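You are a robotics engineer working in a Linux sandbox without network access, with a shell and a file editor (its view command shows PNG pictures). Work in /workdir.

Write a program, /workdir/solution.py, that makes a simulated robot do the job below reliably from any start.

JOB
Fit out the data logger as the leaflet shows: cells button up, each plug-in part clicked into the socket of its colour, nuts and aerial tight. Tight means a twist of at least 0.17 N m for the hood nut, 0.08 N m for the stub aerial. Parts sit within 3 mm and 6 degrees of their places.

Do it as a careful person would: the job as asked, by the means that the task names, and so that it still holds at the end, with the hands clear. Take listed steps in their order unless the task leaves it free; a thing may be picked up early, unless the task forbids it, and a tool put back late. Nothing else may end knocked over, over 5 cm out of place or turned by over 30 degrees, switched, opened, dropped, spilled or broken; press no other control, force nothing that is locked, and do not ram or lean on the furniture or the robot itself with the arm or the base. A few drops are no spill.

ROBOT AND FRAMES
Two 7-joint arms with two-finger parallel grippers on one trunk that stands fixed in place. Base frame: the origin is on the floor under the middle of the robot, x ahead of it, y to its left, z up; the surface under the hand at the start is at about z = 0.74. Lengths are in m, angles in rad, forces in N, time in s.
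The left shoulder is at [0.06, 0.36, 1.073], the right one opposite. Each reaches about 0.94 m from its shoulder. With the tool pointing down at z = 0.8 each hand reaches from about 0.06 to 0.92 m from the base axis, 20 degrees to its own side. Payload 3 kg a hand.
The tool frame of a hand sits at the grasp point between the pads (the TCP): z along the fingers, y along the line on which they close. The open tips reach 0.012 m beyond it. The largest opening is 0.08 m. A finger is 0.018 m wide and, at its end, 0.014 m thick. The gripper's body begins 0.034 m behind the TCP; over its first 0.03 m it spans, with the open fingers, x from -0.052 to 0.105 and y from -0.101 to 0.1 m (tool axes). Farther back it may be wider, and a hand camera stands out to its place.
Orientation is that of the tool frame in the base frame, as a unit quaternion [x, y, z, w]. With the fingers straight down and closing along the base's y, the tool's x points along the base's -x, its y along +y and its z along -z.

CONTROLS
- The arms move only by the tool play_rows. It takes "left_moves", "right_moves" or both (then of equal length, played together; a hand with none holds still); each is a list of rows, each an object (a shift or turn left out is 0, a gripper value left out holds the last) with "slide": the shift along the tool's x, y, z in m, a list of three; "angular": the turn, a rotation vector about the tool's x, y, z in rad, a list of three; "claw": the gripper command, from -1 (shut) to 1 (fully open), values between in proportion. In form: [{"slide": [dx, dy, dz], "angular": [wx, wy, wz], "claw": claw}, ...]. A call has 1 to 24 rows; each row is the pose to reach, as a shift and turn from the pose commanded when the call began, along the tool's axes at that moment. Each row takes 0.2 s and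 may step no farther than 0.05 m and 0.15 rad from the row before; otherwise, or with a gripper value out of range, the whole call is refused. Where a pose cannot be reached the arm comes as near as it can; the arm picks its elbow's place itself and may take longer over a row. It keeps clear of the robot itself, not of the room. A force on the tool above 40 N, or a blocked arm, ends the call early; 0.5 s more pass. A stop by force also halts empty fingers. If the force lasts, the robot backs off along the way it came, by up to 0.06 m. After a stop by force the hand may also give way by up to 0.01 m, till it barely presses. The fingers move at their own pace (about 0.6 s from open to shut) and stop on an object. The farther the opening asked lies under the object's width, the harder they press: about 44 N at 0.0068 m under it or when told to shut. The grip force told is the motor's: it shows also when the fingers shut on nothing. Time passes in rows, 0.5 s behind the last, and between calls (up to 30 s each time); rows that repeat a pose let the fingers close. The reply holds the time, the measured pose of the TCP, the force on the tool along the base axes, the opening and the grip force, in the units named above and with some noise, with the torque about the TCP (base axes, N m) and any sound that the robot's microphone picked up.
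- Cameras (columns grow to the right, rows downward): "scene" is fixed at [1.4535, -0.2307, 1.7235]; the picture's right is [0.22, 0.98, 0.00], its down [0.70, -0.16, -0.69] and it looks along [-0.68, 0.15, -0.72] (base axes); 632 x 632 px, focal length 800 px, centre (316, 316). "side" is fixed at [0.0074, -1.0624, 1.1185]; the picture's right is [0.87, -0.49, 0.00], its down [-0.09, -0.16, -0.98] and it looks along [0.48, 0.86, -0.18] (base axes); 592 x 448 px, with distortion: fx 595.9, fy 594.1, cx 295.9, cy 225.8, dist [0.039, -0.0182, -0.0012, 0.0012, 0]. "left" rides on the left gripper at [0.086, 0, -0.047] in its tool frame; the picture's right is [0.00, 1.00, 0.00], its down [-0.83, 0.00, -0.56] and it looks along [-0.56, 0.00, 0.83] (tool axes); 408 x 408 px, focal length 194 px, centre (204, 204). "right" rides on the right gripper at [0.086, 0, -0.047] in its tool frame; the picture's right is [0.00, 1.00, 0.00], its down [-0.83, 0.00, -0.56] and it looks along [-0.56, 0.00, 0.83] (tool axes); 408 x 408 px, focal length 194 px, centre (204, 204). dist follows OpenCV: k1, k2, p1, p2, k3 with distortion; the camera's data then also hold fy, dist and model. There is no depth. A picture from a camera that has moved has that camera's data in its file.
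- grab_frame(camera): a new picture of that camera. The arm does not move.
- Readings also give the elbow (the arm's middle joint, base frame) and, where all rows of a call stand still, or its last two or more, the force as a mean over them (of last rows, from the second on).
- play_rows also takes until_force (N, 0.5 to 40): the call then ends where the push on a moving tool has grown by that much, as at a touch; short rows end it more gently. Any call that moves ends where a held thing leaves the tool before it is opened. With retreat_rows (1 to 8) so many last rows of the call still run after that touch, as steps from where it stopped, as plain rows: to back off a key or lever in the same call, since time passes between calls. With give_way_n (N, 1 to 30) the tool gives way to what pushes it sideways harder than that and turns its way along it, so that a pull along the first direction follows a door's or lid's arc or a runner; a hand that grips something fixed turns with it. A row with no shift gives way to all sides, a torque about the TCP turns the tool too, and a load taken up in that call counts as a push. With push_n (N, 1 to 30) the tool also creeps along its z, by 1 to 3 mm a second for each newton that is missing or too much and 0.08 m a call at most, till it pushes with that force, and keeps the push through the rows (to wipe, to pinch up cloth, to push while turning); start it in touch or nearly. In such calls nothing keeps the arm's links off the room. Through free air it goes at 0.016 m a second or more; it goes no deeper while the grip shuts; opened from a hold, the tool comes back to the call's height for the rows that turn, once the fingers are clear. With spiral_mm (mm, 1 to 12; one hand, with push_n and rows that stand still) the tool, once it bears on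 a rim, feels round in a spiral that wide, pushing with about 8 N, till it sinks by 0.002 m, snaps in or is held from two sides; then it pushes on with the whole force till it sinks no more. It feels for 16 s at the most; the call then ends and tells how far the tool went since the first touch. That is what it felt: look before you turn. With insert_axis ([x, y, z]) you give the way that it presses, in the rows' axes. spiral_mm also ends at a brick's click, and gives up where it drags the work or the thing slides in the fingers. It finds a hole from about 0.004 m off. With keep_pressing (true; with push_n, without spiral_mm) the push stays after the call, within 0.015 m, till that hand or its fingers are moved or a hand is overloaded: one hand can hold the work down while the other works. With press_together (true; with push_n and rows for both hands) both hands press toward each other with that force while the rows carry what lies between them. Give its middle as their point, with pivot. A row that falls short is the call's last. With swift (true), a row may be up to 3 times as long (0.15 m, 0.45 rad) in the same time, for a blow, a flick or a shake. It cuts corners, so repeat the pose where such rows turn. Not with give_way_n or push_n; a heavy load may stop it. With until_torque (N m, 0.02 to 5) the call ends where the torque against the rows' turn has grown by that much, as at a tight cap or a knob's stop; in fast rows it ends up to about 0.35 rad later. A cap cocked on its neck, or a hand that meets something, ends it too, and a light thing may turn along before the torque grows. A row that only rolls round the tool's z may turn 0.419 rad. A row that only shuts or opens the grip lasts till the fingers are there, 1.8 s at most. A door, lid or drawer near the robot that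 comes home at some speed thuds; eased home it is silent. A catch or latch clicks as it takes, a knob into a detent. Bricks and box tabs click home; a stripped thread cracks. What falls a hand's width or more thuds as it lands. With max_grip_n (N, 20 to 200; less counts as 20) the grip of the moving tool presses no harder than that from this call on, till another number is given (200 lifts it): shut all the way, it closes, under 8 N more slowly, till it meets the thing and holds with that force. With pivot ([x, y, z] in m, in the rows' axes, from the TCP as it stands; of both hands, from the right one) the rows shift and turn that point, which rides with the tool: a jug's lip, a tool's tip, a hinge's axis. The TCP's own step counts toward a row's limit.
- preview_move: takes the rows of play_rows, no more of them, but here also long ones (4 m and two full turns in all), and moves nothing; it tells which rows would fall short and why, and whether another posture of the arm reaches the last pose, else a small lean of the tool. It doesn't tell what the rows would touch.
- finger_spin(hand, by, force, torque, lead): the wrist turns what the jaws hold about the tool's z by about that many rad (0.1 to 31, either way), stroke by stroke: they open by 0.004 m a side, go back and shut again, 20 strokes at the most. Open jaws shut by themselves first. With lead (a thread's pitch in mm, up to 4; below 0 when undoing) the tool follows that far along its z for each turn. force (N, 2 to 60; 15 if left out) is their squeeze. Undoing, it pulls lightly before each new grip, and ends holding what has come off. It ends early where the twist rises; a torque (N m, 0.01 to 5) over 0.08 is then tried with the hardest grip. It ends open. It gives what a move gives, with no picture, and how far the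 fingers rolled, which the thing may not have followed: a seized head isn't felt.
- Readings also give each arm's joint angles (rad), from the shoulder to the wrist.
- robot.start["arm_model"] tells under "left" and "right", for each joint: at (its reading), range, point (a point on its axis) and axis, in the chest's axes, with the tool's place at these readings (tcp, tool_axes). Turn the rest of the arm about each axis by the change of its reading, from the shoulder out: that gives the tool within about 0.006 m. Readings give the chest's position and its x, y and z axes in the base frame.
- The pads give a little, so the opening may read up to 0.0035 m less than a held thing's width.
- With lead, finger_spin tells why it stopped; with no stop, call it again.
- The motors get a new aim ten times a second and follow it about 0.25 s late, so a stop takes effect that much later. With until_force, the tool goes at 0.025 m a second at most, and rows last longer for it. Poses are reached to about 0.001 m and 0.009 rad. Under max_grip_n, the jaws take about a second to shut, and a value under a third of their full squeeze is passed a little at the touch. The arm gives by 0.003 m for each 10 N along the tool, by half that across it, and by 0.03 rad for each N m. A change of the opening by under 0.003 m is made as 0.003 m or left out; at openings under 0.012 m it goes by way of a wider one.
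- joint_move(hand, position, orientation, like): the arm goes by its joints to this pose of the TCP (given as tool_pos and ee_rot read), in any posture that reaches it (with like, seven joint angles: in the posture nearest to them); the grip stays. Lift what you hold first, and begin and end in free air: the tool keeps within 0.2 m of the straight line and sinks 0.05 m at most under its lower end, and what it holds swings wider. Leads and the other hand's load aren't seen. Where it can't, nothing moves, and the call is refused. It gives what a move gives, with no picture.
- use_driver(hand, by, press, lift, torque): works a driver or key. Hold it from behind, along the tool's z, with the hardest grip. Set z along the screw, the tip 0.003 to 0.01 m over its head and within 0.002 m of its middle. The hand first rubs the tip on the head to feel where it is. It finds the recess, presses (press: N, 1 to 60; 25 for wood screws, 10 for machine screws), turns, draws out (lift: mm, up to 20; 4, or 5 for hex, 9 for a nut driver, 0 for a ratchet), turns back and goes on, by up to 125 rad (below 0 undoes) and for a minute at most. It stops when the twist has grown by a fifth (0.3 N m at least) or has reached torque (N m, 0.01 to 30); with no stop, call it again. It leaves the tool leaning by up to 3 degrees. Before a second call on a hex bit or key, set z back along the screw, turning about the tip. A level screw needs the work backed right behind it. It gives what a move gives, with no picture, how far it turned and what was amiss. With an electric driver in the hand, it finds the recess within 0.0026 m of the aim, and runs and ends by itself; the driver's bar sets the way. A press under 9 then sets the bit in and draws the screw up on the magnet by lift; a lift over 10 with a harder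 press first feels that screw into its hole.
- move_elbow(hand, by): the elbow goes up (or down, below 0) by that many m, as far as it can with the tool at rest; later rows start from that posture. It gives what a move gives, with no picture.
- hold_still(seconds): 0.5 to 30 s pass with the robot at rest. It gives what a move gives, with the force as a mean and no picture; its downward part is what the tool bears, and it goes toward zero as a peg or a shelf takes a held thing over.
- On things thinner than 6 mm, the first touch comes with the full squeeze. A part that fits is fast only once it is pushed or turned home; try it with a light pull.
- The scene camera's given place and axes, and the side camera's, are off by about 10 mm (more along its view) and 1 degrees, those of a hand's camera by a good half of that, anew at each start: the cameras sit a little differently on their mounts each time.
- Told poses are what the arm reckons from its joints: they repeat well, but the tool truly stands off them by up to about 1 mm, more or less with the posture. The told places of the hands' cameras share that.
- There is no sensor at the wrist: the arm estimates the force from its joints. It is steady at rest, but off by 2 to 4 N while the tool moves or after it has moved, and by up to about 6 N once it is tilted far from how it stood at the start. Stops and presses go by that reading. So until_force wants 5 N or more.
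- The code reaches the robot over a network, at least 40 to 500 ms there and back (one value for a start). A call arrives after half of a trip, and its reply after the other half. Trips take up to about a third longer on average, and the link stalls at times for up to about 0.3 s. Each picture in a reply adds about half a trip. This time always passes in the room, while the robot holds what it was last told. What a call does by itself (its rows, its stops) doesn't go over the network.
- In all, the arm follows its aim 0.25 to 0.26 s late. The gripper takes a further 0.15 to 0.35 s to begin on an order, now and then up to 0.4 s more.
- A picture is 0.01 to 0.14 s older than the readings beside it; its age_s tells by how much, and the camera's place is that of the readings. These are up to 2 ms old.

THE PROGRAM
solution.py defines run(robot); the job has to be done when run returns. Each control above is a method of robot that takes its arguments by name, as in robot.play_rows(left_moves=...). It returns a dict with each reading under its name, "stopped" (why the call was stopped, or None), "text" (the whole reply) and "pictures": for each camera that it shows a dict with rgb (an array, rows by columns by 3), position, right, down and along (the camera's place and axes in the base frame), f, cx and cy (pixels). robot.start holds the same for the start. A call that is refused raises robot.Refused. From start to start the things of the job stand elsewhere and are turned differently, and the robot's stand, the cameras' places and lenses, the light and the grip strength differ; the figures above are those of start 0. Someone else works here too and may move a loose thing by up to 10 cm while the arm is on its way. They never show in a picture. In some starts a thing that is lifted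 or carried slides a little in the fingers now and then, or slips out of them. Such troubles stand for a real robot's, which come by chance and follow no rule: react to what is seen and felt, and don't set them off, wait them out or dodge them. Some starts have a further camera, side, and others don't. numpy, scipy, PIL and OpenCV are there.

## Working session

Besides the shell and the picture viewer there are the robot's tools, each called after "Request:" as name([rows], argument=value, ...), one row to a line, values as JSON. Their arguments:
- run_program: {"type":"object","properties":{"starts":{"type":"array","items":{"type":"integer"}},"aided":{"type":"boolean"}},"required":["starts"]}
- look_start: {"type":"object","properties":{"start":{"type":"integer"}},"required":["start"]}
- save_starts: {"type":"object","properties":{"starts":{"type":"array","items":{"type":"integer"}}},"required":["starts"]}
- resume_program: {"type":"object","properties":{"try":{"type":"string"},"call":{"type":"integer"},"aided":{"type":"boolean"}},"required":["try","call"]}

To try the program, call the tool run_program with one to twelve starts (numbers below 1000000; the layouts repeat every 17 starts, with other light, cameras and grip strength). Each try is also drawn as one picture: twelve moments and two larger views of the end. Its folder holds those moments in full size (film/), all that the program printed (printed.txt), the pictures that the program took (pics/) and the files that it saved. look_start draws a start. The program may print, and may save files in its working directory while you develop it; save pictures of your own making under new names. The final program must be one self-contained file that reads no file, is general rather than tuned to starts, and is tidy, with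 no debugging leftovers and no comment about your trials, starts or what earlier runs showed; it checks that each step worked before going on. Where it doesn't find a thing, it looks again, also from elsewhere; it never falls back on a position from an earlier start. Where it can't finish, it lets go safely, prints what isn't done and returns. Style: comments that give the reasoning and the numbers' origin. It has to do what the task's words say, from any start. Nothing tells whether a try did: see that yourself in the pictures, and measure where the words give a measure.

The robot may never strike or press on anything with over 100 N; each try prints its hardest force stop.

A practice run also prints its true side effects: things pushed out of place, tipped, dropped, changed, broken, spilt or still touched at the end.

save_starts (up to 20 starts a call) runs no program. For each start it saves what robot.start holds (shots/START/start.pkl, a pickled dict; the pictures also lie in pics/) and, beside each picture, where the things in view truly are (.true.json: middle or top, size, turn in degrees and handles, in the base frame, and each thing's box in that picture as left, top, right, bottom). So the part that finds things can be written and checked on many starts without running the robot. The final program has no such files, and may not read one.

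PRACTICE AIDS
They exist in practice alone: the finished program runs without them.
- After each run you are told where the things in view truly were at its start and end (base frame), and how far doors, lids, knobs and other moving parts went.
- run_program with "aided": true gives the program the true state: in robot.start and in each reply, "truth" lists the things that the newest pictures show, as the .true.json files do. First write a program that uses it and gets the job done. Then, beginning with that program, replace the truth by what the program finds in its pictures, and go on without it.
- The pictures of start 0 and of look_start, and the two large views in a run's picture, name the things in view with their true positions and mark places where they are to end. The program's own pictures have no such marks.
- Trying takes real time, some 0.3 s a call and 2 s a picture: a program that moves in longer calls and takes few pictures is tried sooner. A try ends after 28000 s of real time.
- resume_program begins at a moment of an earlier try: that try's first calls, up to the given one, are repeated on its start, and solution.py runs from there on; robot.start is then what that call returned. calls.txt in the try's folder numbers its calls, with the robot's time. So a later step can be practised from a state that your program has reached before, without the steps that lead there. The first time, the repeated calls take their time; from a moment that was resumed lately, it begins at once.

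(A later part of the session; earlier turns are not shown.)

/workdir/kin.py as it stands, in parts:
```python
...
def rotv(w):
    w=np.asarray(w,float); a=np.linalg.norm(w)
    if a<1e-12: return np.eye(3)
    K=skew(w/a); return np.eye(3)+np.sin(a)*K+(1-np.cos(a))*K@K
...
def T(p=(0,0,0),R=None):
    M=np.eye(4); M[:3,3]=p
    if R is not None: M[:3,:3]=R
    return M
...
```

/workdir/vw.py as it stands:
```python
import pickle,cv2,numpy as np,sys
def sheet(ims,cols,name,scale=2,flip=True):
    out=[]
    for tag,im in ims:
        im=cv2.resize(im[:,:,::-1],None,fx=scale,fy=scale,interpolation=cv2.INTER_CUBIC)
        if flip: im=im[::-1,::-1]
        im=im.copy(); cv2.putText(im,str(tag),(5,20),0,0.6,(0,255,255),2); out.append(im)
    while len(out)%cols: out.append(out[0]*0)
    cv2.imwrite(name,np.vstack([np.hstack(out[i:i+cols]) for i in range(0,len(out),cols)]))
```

```bash
cd /workdir; head -34 runs/004_start0/printed.txt | cut -c1-130; python3 -c "
from vw import *
log=pickle.load(open('runs/004_start0/log.pkl','rb'))
d={t:r['pictures'][h]['rgb'] for t,h,r,s in log}
print(set(x['name'] for t,h,r,s in log for x in r.get('truth',[])))
print([x for t,h,r,s in log if t=='R12' for x in r.get('truth',[])][:2])
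sheet([(k,d[k]) for k in ['V0l','V0r','V0.05r','V0.0l','V0.0r','V0.03l']],3,'v/a.png',1.6)
cv2.imwrite('v/b.png',np.hstack([cv2.resize(d['V1s'],None,fx=1.6*632/448,fy=1.6*632/448)[:1011,150:1050],cv2.resize(d['V1sc'],None,fx=1.6,fy=1.6)])[:,:,::-1])
"
```

```text
 left t 1.6 p [0.6204, 0.0897, 0.9204] err [ 0.4 -0.3  0.4] [ 2.  2. -2.] F [0.7, -0.1, 0.1] w 0.08 0.1 []
 left t 2.9 p [0.62, 0.0897, 0.9201] err [ 0.  -0.3  0.1] [ 0.  0. -4.] F [0.2, -0.1, 0.3] w 0.08 0.0 []
 left t 4.1 p [0.62, 0.0897, 0.92] err [ 0.  -0.3  0. ] [ 0.  0. -4.] F [0.2, -0.2, 0.3] w 0.08 0.0 []
 left t 5.3 p [0.62, 0.0897, 0.9201] err [ 0.  -0.3  0.1] [ 0.  0. -4.] F [0.2, -0.1, 0.3] w 0.08 0.1 []
 left t 6.5 p [0.62, 0.0897, 0.9201] err [ 0.  -0.3  0.1] [ 0.  0. -4.] F [0.3, -0.1, 0.3] w 0.08 0.0 []
 left t 7.4 p [0.62, 0.0897, 0.9201] err [-0.5 -0.3  0.1] [ 0.  0. -4.] F [0.2, -0.2, 0.3] w 0.08 0.0 []
 left t 8.6 p [0.62, 0.0897, 0.9201] err [-0.5 -0.3  0.1] [ 0.  0. -4.] F [0.2, -0.1, 0.3] w 0.08 0.1 []
 left t 9.5 p [0.6212, 0.0895, 0.92] err [ 0.2 -0.5  0. ] [ 0.  0. -4.] F [0.9, -0.3, 0.3] w 0.08 0.1 []
 left t 10.7 p [0.6211, 0.0895, 0.9201] err [ 0.1 -0.5  0.1] [ 0.  0. -4.] F [0.9, -0.2, 0.4] w 0.08 0.1 []
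 left t 11.6 p [0.6211, 0.0895, 0.9201] err [-0.4 -0.5  0.1] [ 0.  0. -4.] F [0.9, -0.2, 0.4] w 0.08 0.0 []
 left t 12.8 p [0.6211, 0.0895, 0.9201] err [-0.4 -0.5  0.1] [ 0.  0. -4.] F [0.9, -0.3, 0.5] w 0.08 0.0 []
 left t 13.7 p [0.6221, 0.0892, 0.9201] err [ 0.1 -0.8  0.1] [ 2.  0. -4.] F [0.6, -1.1, -0.2] w 0.08 0.2 []
 left t 14.9 p [0.6221, 0.0891, 0.9202] err [ 0.1 -0.9  0.2] [ 0.  0. -4.] F [0.6, -1.0, 0.0] w 0.08 0.1 []
 left t 15.8 p [0.6195, 0.0901, 0.92] err [-0.5  0.1  0. ] [ 0.  0. -4.] F [0.4, -0.3, 0.1] w 0.08 0.1 []
 left t 17.5 p [0.6196, 0.0901, 0.92] err [-0.4  0.1  0. ] [ 0.  0. -4.] F [0.4, -0.2, 0.2] w 0.08 0.1 []
 left t 19.3 p [0.6803, 0.0894, 0.8999] err [ 0.3 -0.6 -0.1] [ 1.  1. -4.] F [0.1, 0.3, -0.7] w 0.08 0.1 []
 left t 21.0 p [0.6801, 0.0897, 0.9] err [ 0.1 -0.3  0. ] [ 1.  1. -4.] F [0.8, -0.1, -0.6] w 0.08 0.0 []
 left t 22.4 p [0.6992, 0.1694, 0.9001] err [-0.8 -0.6  0.1] [-3.  1. -4.] F [-0.4, 0.5, -0.7] w 0.08 0.1 []
 left t 24.1 p [0.6996, 0.1698, 0.9003] err [-0.4 -0.2  0.3] [ 1.  1. -4.] F [-1.3, -0.4, -1.4] w 0.08 0.1 []
 left t 25.9 p [0.6998, 0.0101, 0.9] err [-0.2  0.1  0. ] [ 6.  1. -3.] F [0.5, 0.5, -1.0] w 0.08 0.0 []
 left t 27.6 p [0.6997, 0.01, 0.8999] err [-0.3  0.  -0.1] [ 1. -1. -4.] F [0.4, -0.7, -0.6] w 0.08 0.1 []
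 left t 29.2 p [0.7594, 0.0896, 0.8991] err [-0.6 -0.4 -0.9] [-2.  4. -2.] F [0.4, -0.5, -2.0] w 0.08 0.0 []
 left t 30.9 p [0.7595, 0.0898, 0.9] err [-0.5 -0.2  0. ] [-2.  0. -2.] F [0.2, -0.8, -0.3] w 0.08 0.1 []
 left t 33.2 p [0.6395, 0.0899, 0.8996] err [-0.5 -0.1 -0.4] [ 3. -3.  1.] F [1.0, -0.6, -1.1] w 0.08 0.1 []
 left t 34.9 p [0.6398, 0.09, 0.8998] err [-0.2  0.  -0.2] [ 3. -1. -5.] F [0.7, -0.6, -1.3] w 0.08 0.1 []
 left t 37.1 p [0.6403, 0.0899, 0.9002] err [ 0.3 -0.1  0.2] [ 0.  3. -2.] F [-0.6, 1.1, -1.2] w 0.08 0.0 []
 left t 38.8 p [0.6403, 0.0898, 0.9002] err [ 0.3 -0.2  0.2] [ 0.  3. -2.] F [-0.9, 1.2, -1.5] w 0.08 0.0 []
 left t 40.6 p [0.6394, -0.0005, 0.8999] err [-0.6 -0.5 -0.1] [ 1.  1. -2.] F [-0.5, -0.2, -0.1] w 0.08 0.1 []
 left t 42.3 p [0.6395, -0.0001, 0.8999] err [-0.5 -0.1 -0.1] [ 0.  3. -2.] F [-0.4, 0.2, -0.2] w 0.08 0.1 []
 left t 45.5 p [0.6398, 0.0893, 0.8997] err [-0.2 -0.7 -0.3] [ 2. -0. -5.] F [1.0, 0.3, 0.5] w 0.08 0.0 []
 left t 47.2 p [0.6399, 0.0895, 0.8998] err [-0.1 -0.5 -0.2] [ 2. -0. -1.] F [0.9, 0.2, 0.5] w 0.08 0.1 []
 left t 50.1 p [0.6402, 0.09, 0.9002] err [0.2 0.  0.2] [ 1. -3. -4.] F [0.4, -0.6, -0.3] w 0.08 0.1 []
 left t 51.8 p [0.6403, 0.0899, 0.9] err [ 0.3 -0.1  0. ] [ 1. -3. -1.] F [0.3, -0.5, -0.2] w 0.08 0.1 []
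 left t 53.8 p [0.64, 0.0895, 0.8998] err [ 0.  -0.5 -0.2] [ 4.  2. -3.] F [-0.5, -0.9, 0.0] w 0.08 0.1 []
{'radio module', 'memory module', 'terminal plug', 'lithium cell', 'desiccant canister', 'blade fuse', 'hood nut', 'circuit board', 'logger hood'}
[{'name': 'lithium cell', 'centre': [0.758, -0.058, 0.775], 'size': [0.026, 0.026, 0.05], 'yaw': -147.0, 'tilt': 0, 'foot_top_z': [0.75, 0.8]}, {'name': 'lithium cell', 'centre': [0.636, -0.075, 0.775], 'size': [0.026, 0.026, 0.05], 'yaw': 53.0, 'tilt': 0, 'foot_top_z': [0.75, 0.8]}]
```

View /workdir/v/a.png

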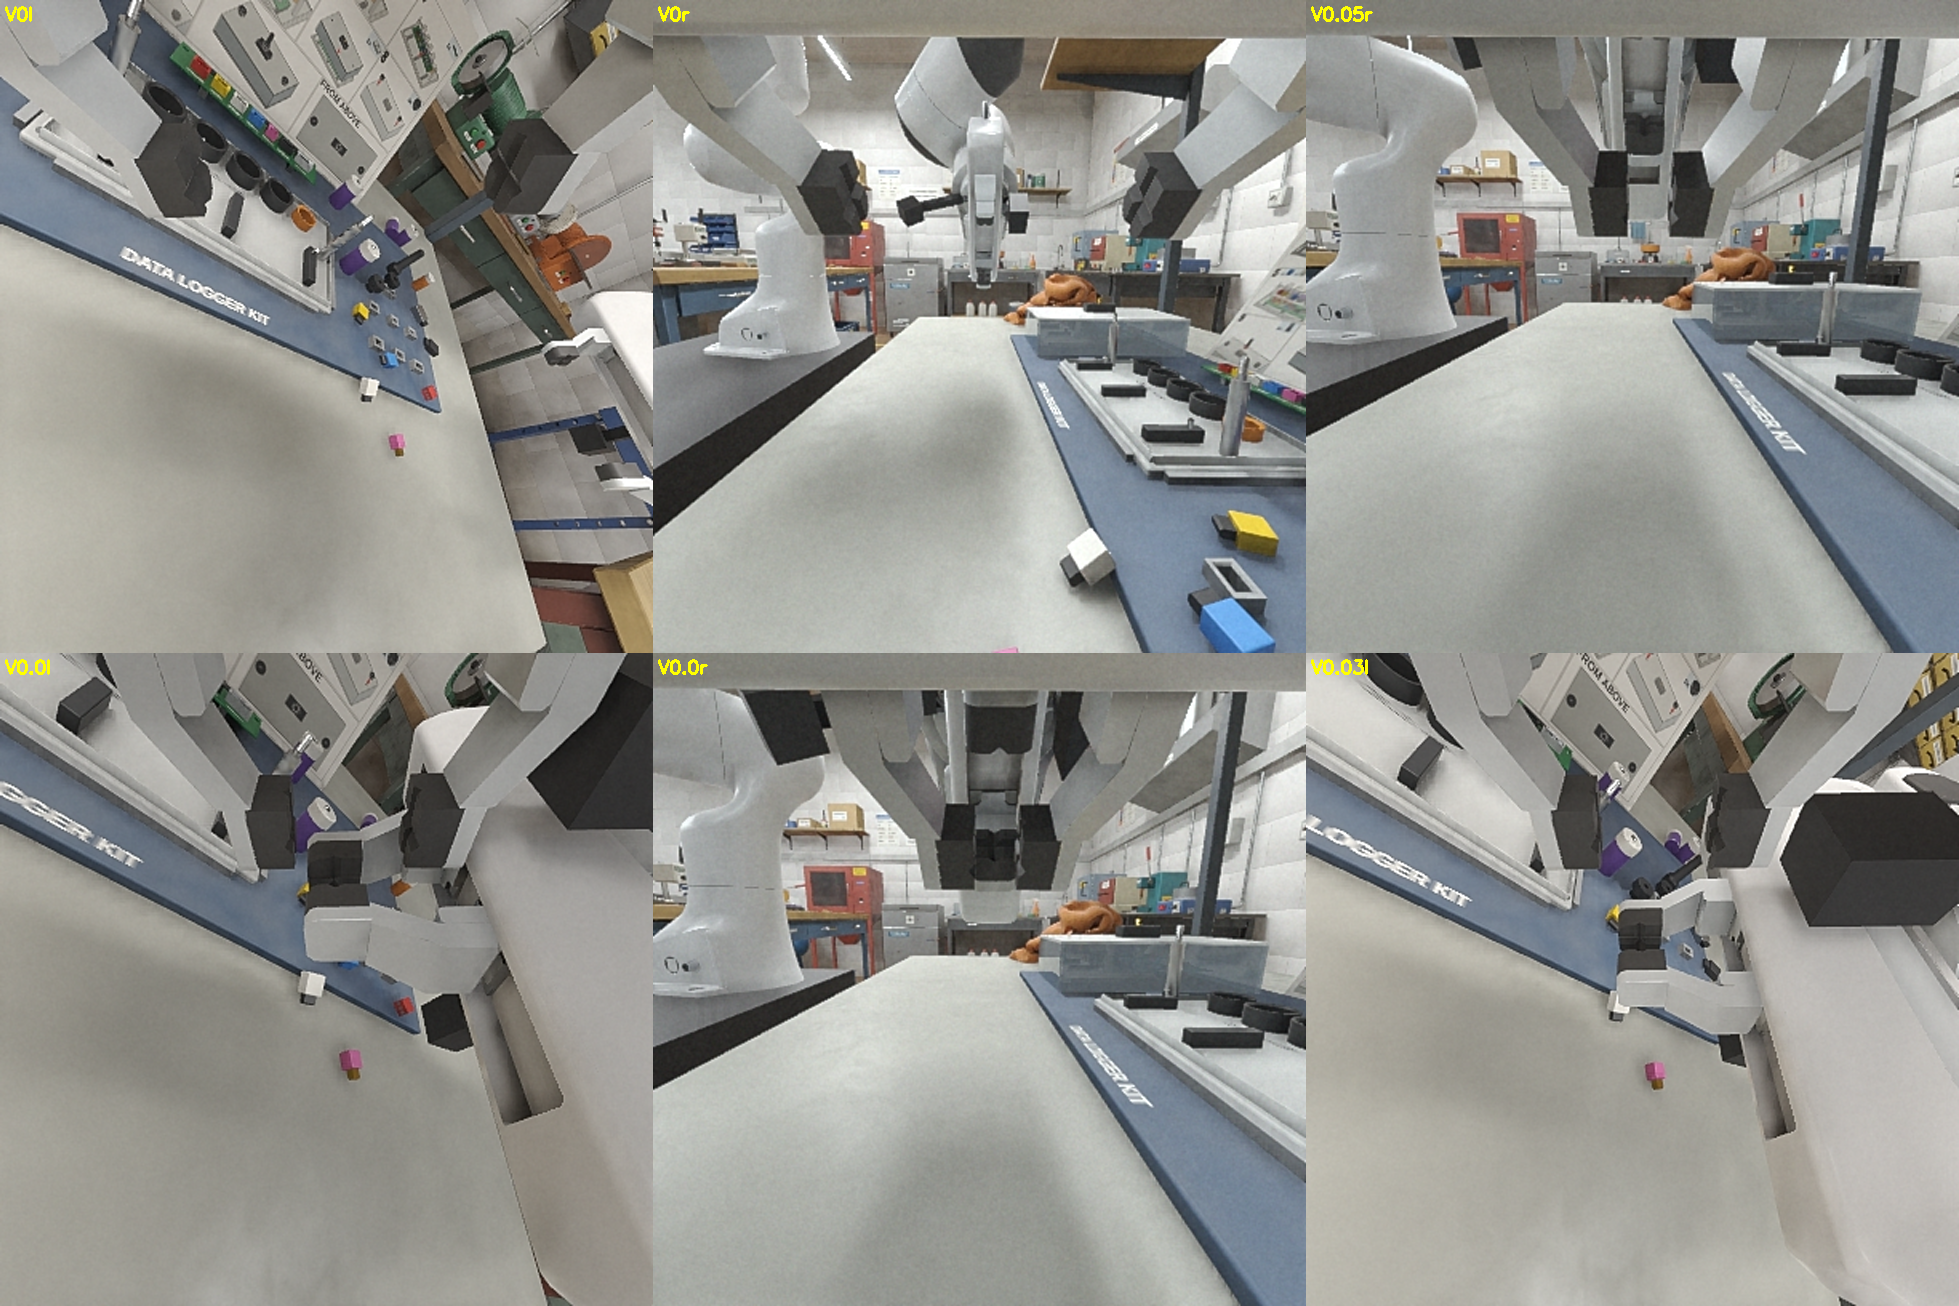

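View /workdir/v/b.png

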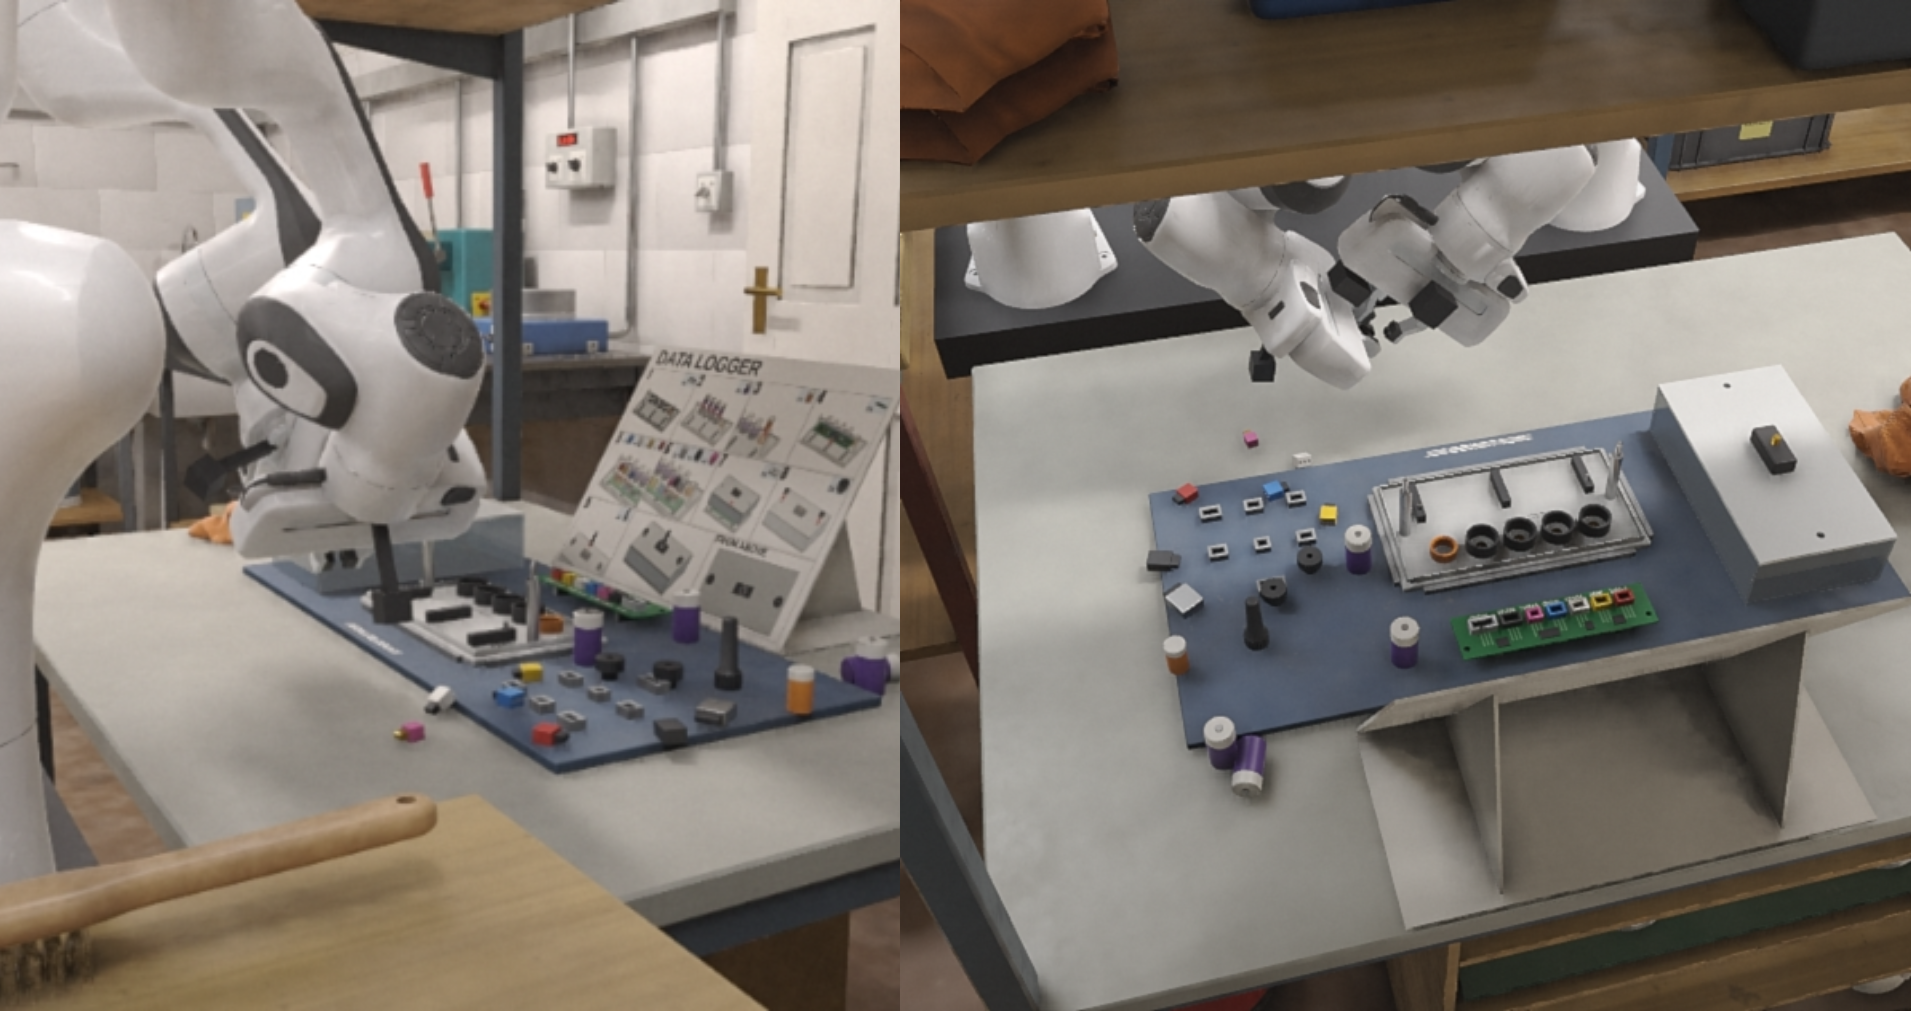

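```bash
cd /workdir; cat > ba.py <<'E'
import pickle,cv2,numpy as np,sys
from kin import *
from scipy.optimize import least_squares
def campose(p): 
    R=Rot.from_matrix(np.array([p['right'],p['down'],p['along']]).T).as_matrix()
    return T(p['position'],R)
def calib(pics,verbose=True):
    sift=cv2.SIFT_create(contrastThreshold=0.02); F=[]
    for p in pics:
        g=cv2.resize(cv2.cvtColor(p['rgb'],cv2.COLOR_RGB2GRAY),None,fx=2,fy=2,interpolation=cv2.INTER_CUBIC)
        k,d=sift.detectAndCompute(g,None)
        uv=(np.array([x.pt for x in k])+0.5-0.25)/2   # continuous coords, pixel centre at +0.5
        F.append((uv,d))
    C=[campose(p) for p in pics]; M=[]
    bf=cv2.BFMatcher()
    for i in range(len(pics)):
        for j in range(i):
            m=[a for a,b in bf.knnMatch(F[i][1],F[j][1],k=2) if a.distance<0.7*b.distance]
            for a in m:
                u,v=F[i][0][a.queryIdx],F[j][0][a.trainIdx]
                if np.linalg.norm(u-v)>3: M.append((i,j,*u,*v))
    M=np.array(M); I=M[:,0].astype(int);J=M[:,1].astype(int)
    def res(x,full=False):
        E=T(x[:3]/1000,rotv(x[3:6]/1000)); f=194.5+x[6]
        Cs=np.array([c@T(x[7+6*k:10+6*k]/1000,rotv(x[10+6*k:13+6*k]/1000))@E for k,c in enumerate(C)])
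        def ray(ix,uv):
            d=np.c_[(uv-204)/f,np.ones(len(uv))]; d/=np.linalg.norm(d,axis=1)[:,None]
            return np.einsum('nij,nj->ni',Cs[ix,:3,:3],d)
        a=ray(I,M[:,2:4]);b=ray(J,M[:,4:6]);t=Cs[J,:3,3]-Cs[I,:3,3]
        n=np.cross(a,b);nn=np.linalg.norm(n,axis=1)+1e-9
        la=np.einsum('ni,ni->n',np.cross(t,b),n)/nn**2; lb=np.einsum('ni,ni->n',np.cross(t,a),n)/nn**2
        e=np.einsum('ni,ni->n',t,n)/nn/np.hypot(la,lb)*f
        if full: return e,la,lb,nn,Cs,Cs[I,:3,3]+a*la[:,None]
        return np.r_[e/0.3,x[7:]/np.tile([.3,.3,.3,1,1,1],len(C)),x[6]*10]
    x=np.zeros(7+6*len(C))
    for th in (15,4,1.5,1):
        e,la,lb,nn,_,_=res(x,True); k=(abs(e)<th)&(la>0.04)&(lb>0.04)&(la<0.8)&(nn>0.1)
        M=M[k];I=I[k];J=J[k]
        x=least_squares(res,x,loss='soft_l1',max_nfev=12).x
    e,la,lb,nn,Cs,P=res(x,True)
    if verbose: print(len(M),np.round(x[:7],2),e.std(),np.round(x[7:].reshape(-1,6).std(0),2))
    return x,Cs,P
if __name__=='__main__':
    log=pickle.load(open('runs/004_start0/log.pkl','rb')); out={}
    for h,c in(('left','L'),('right','R')):
        L=[(t,r['pictures'][h]) for t,hh,r,s in log if t[0]==c and t[1]!='w']
        x,Cs,P=calib([p for t,p in L])
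        for (t,p),C in zip(L,Cs): out[t]=(p['rgb'],C)
        out[h]=T(x[:3]/1000,rotv(x[3:6]/1000))
    pickle.dump(out,open('cal0.pkl','wb'))
E
time python3 ba.py
```

```text
6514 [ 6.12  2.54  8.81  1.82  6.28  9.95 -0.05] 0.21644462029320233 [0.08 0.17 0.19 0.64 0.31 0.24]
580 [ 3.78  6.86  1.1   4.18  6.33 -7.7  -0.  ] 0.357280644378037 [0.15 0.08 0.33 0.53 0.59 0.63]
real	0m38.957s
user	1m8.720s
sys	0m0.713s
```

```bash
cd /workdir; cat >> vw.py <<'E'
def proj(C,P,f=194.5):
    q=(np.asarray(P)-C[:3,3])@C[:3,:3]
    return q[...,:2]/np.maximum(q[...,2:],1e-6)*f+203.5
def ortho(im,C,x0,x1,y0,y1,z,res=0.00025,grid=0.01):
    xs=np.arange(x1,x0,-res);ys=np.arange(y1,y0,-res)
    X,Y=np.meshgrid(xs,ys,indexing='ij')
    uv=proj(C,np.dstack([X,Y,X*0+z])).astype(np.float32)
    o=cv2.remap(im,uv[...,0],uv[...,1],cv2.INTER_CUBIC)[:,:,::-1].copy()
    return o
def grid(o,x0,x1,y0,y1,res,g=0.01):
    ov=o.copy()
    for x in np.arange(np.ceil(x0/g)*g,x1,g):
        r=int(round((x1-x)/res)); cv2.line(ov,(0,r),(o.shape[1],r),(0,255,255),1); cv2.putText(o,f'{x*1000:.0f}',(0,r),0,0.4,(0,0,255),1)
    for y in np.arange(np.ceil(y0/g)*g,y1,g):
        c=int(round((y1-y)/res)); cv2.line(ov,(c,0),(c,o.shape[0]),(0,255,255),1); cv2.putText(o,f'{y*1000:.0f}',(c-8,10),0,0.4,(0,0,255),1)
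    return cv2.addWeighted(o,0.8,ov,0.2,0)
E
python3 -c "
from vw import *
c=pickle.load(open('cal0.pkl','rb'))
sheet([(k,c[k][0]) for k in ['L1','L4','L6','L8','L10','L11','L12','L14','L15','L16','R0','R1','R2','R3','R5','R7']],4,'v/a.png',1.2)
a=(0.55,0.80,-0.06,0.24)
o=[grid(ortho(*c[k],*a,z,0.0003),*a,0.0003) for k,z in (('L1',0.767),('L4',0.7635))]
cv2.imwrite('v/b.png',np.hstack(o))
"
```

```text
(no output)
```

View /workdir/v/a.png

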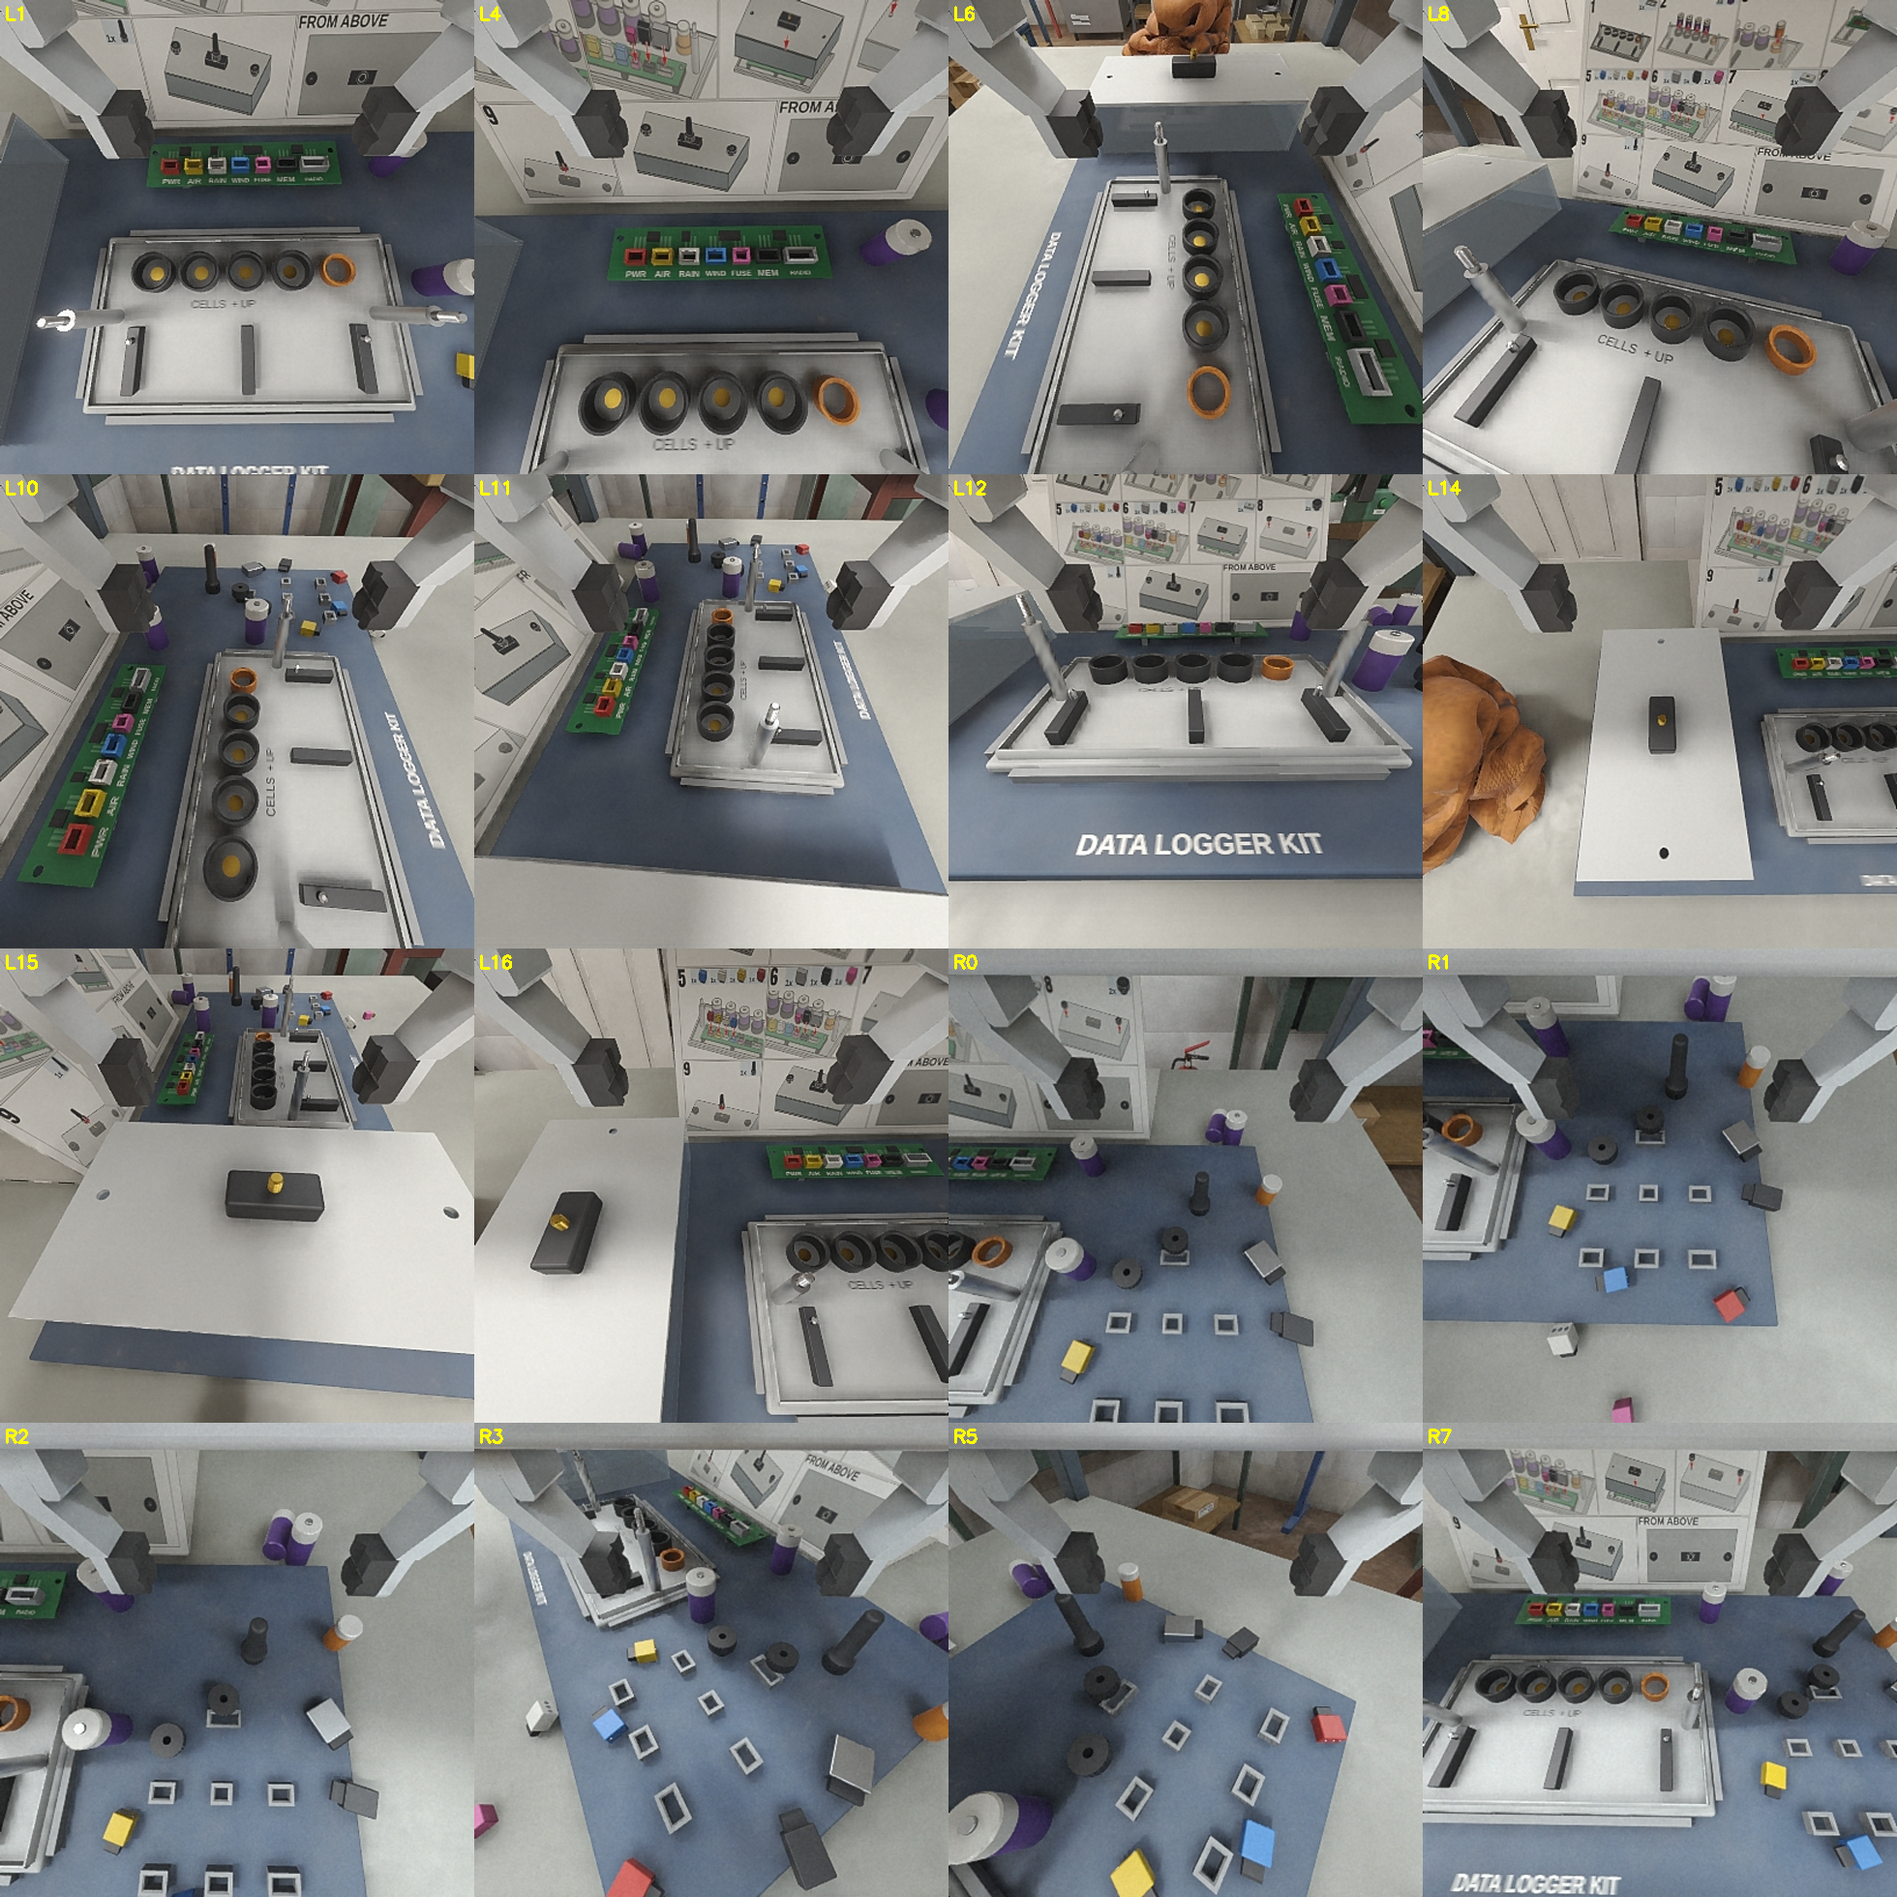

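View /workdir/v/b.png

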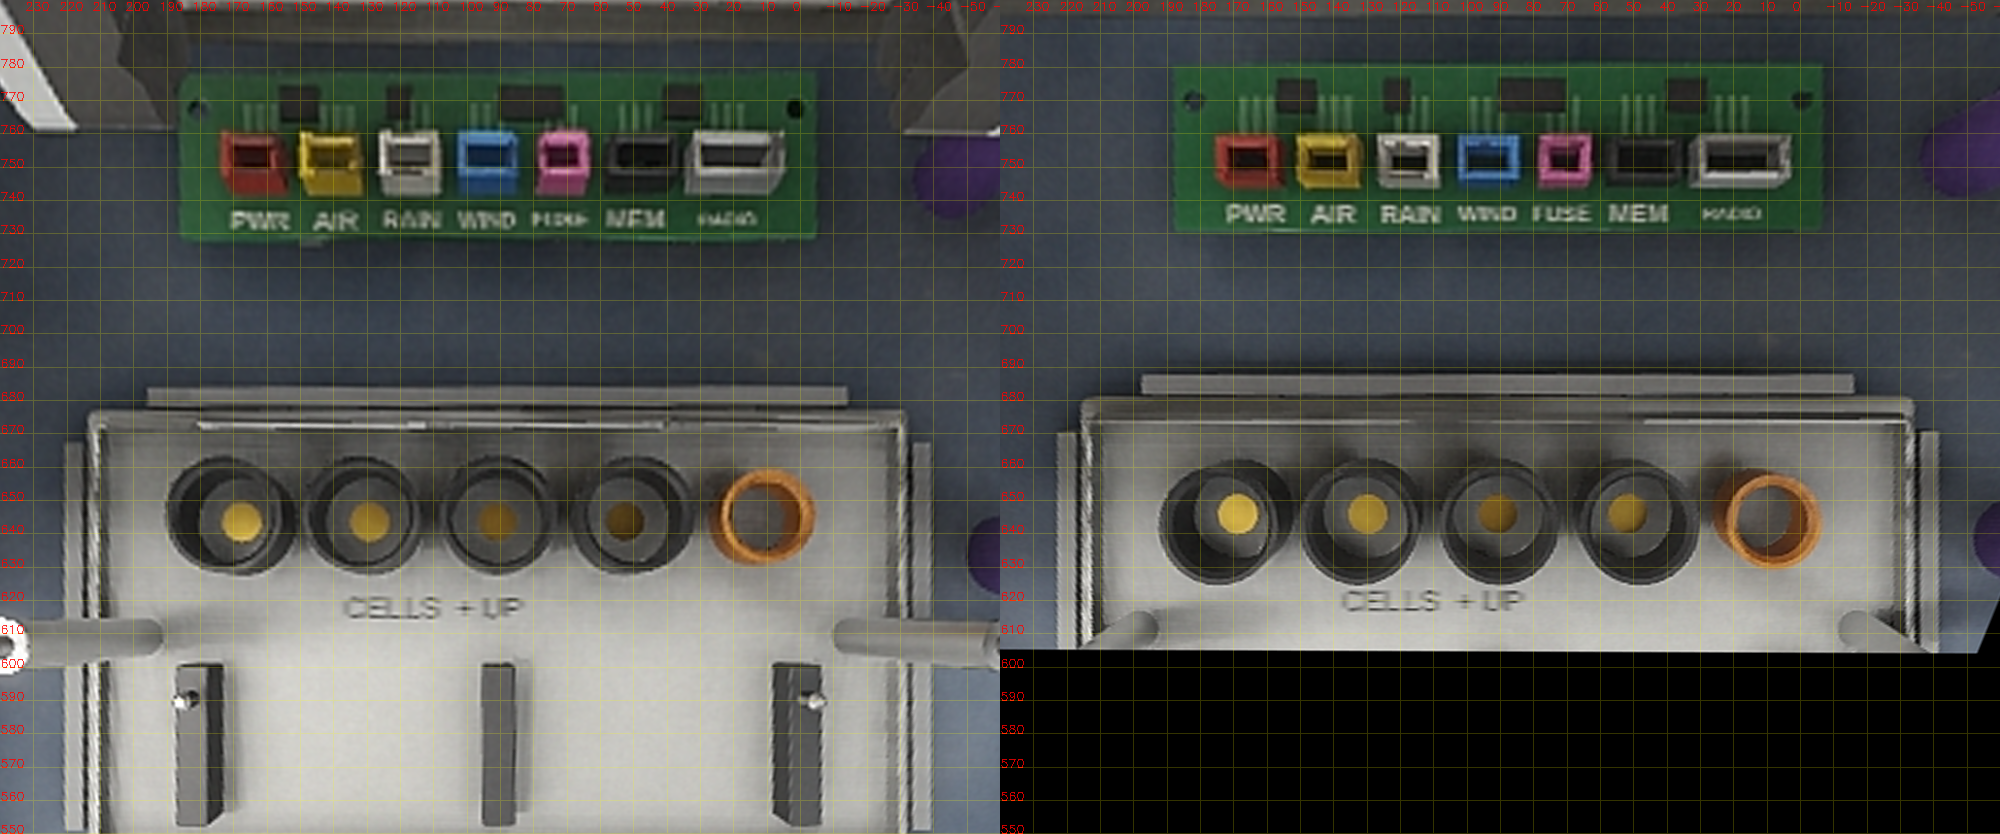

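```bash
cd /workdir; python3 -c "
from vw import *
log=pickle.load(open('runs/004_start0/log.pkl','rb'))
d={t:r['pictures'][h]['rgb'] for t,h,r,s in log}
def cr(k,x,y,w=120,h=120):
    im=d[k][::-1,::-1][y:y+h,x:x+w]; return (k,np.clip(255*(im/255.)**0.6,0,255).astype(np.uint8))
sheet([cr('L14',40,50),cr('Lw0.04',80,40),cr('Lw0.012',140,40),cr('Lw0',140,40),cr('V0.0l',175,95),cr('V0.0r',150,60)],3,'v/a.png',5,flip=False)
"
```

```text
(no output)
```

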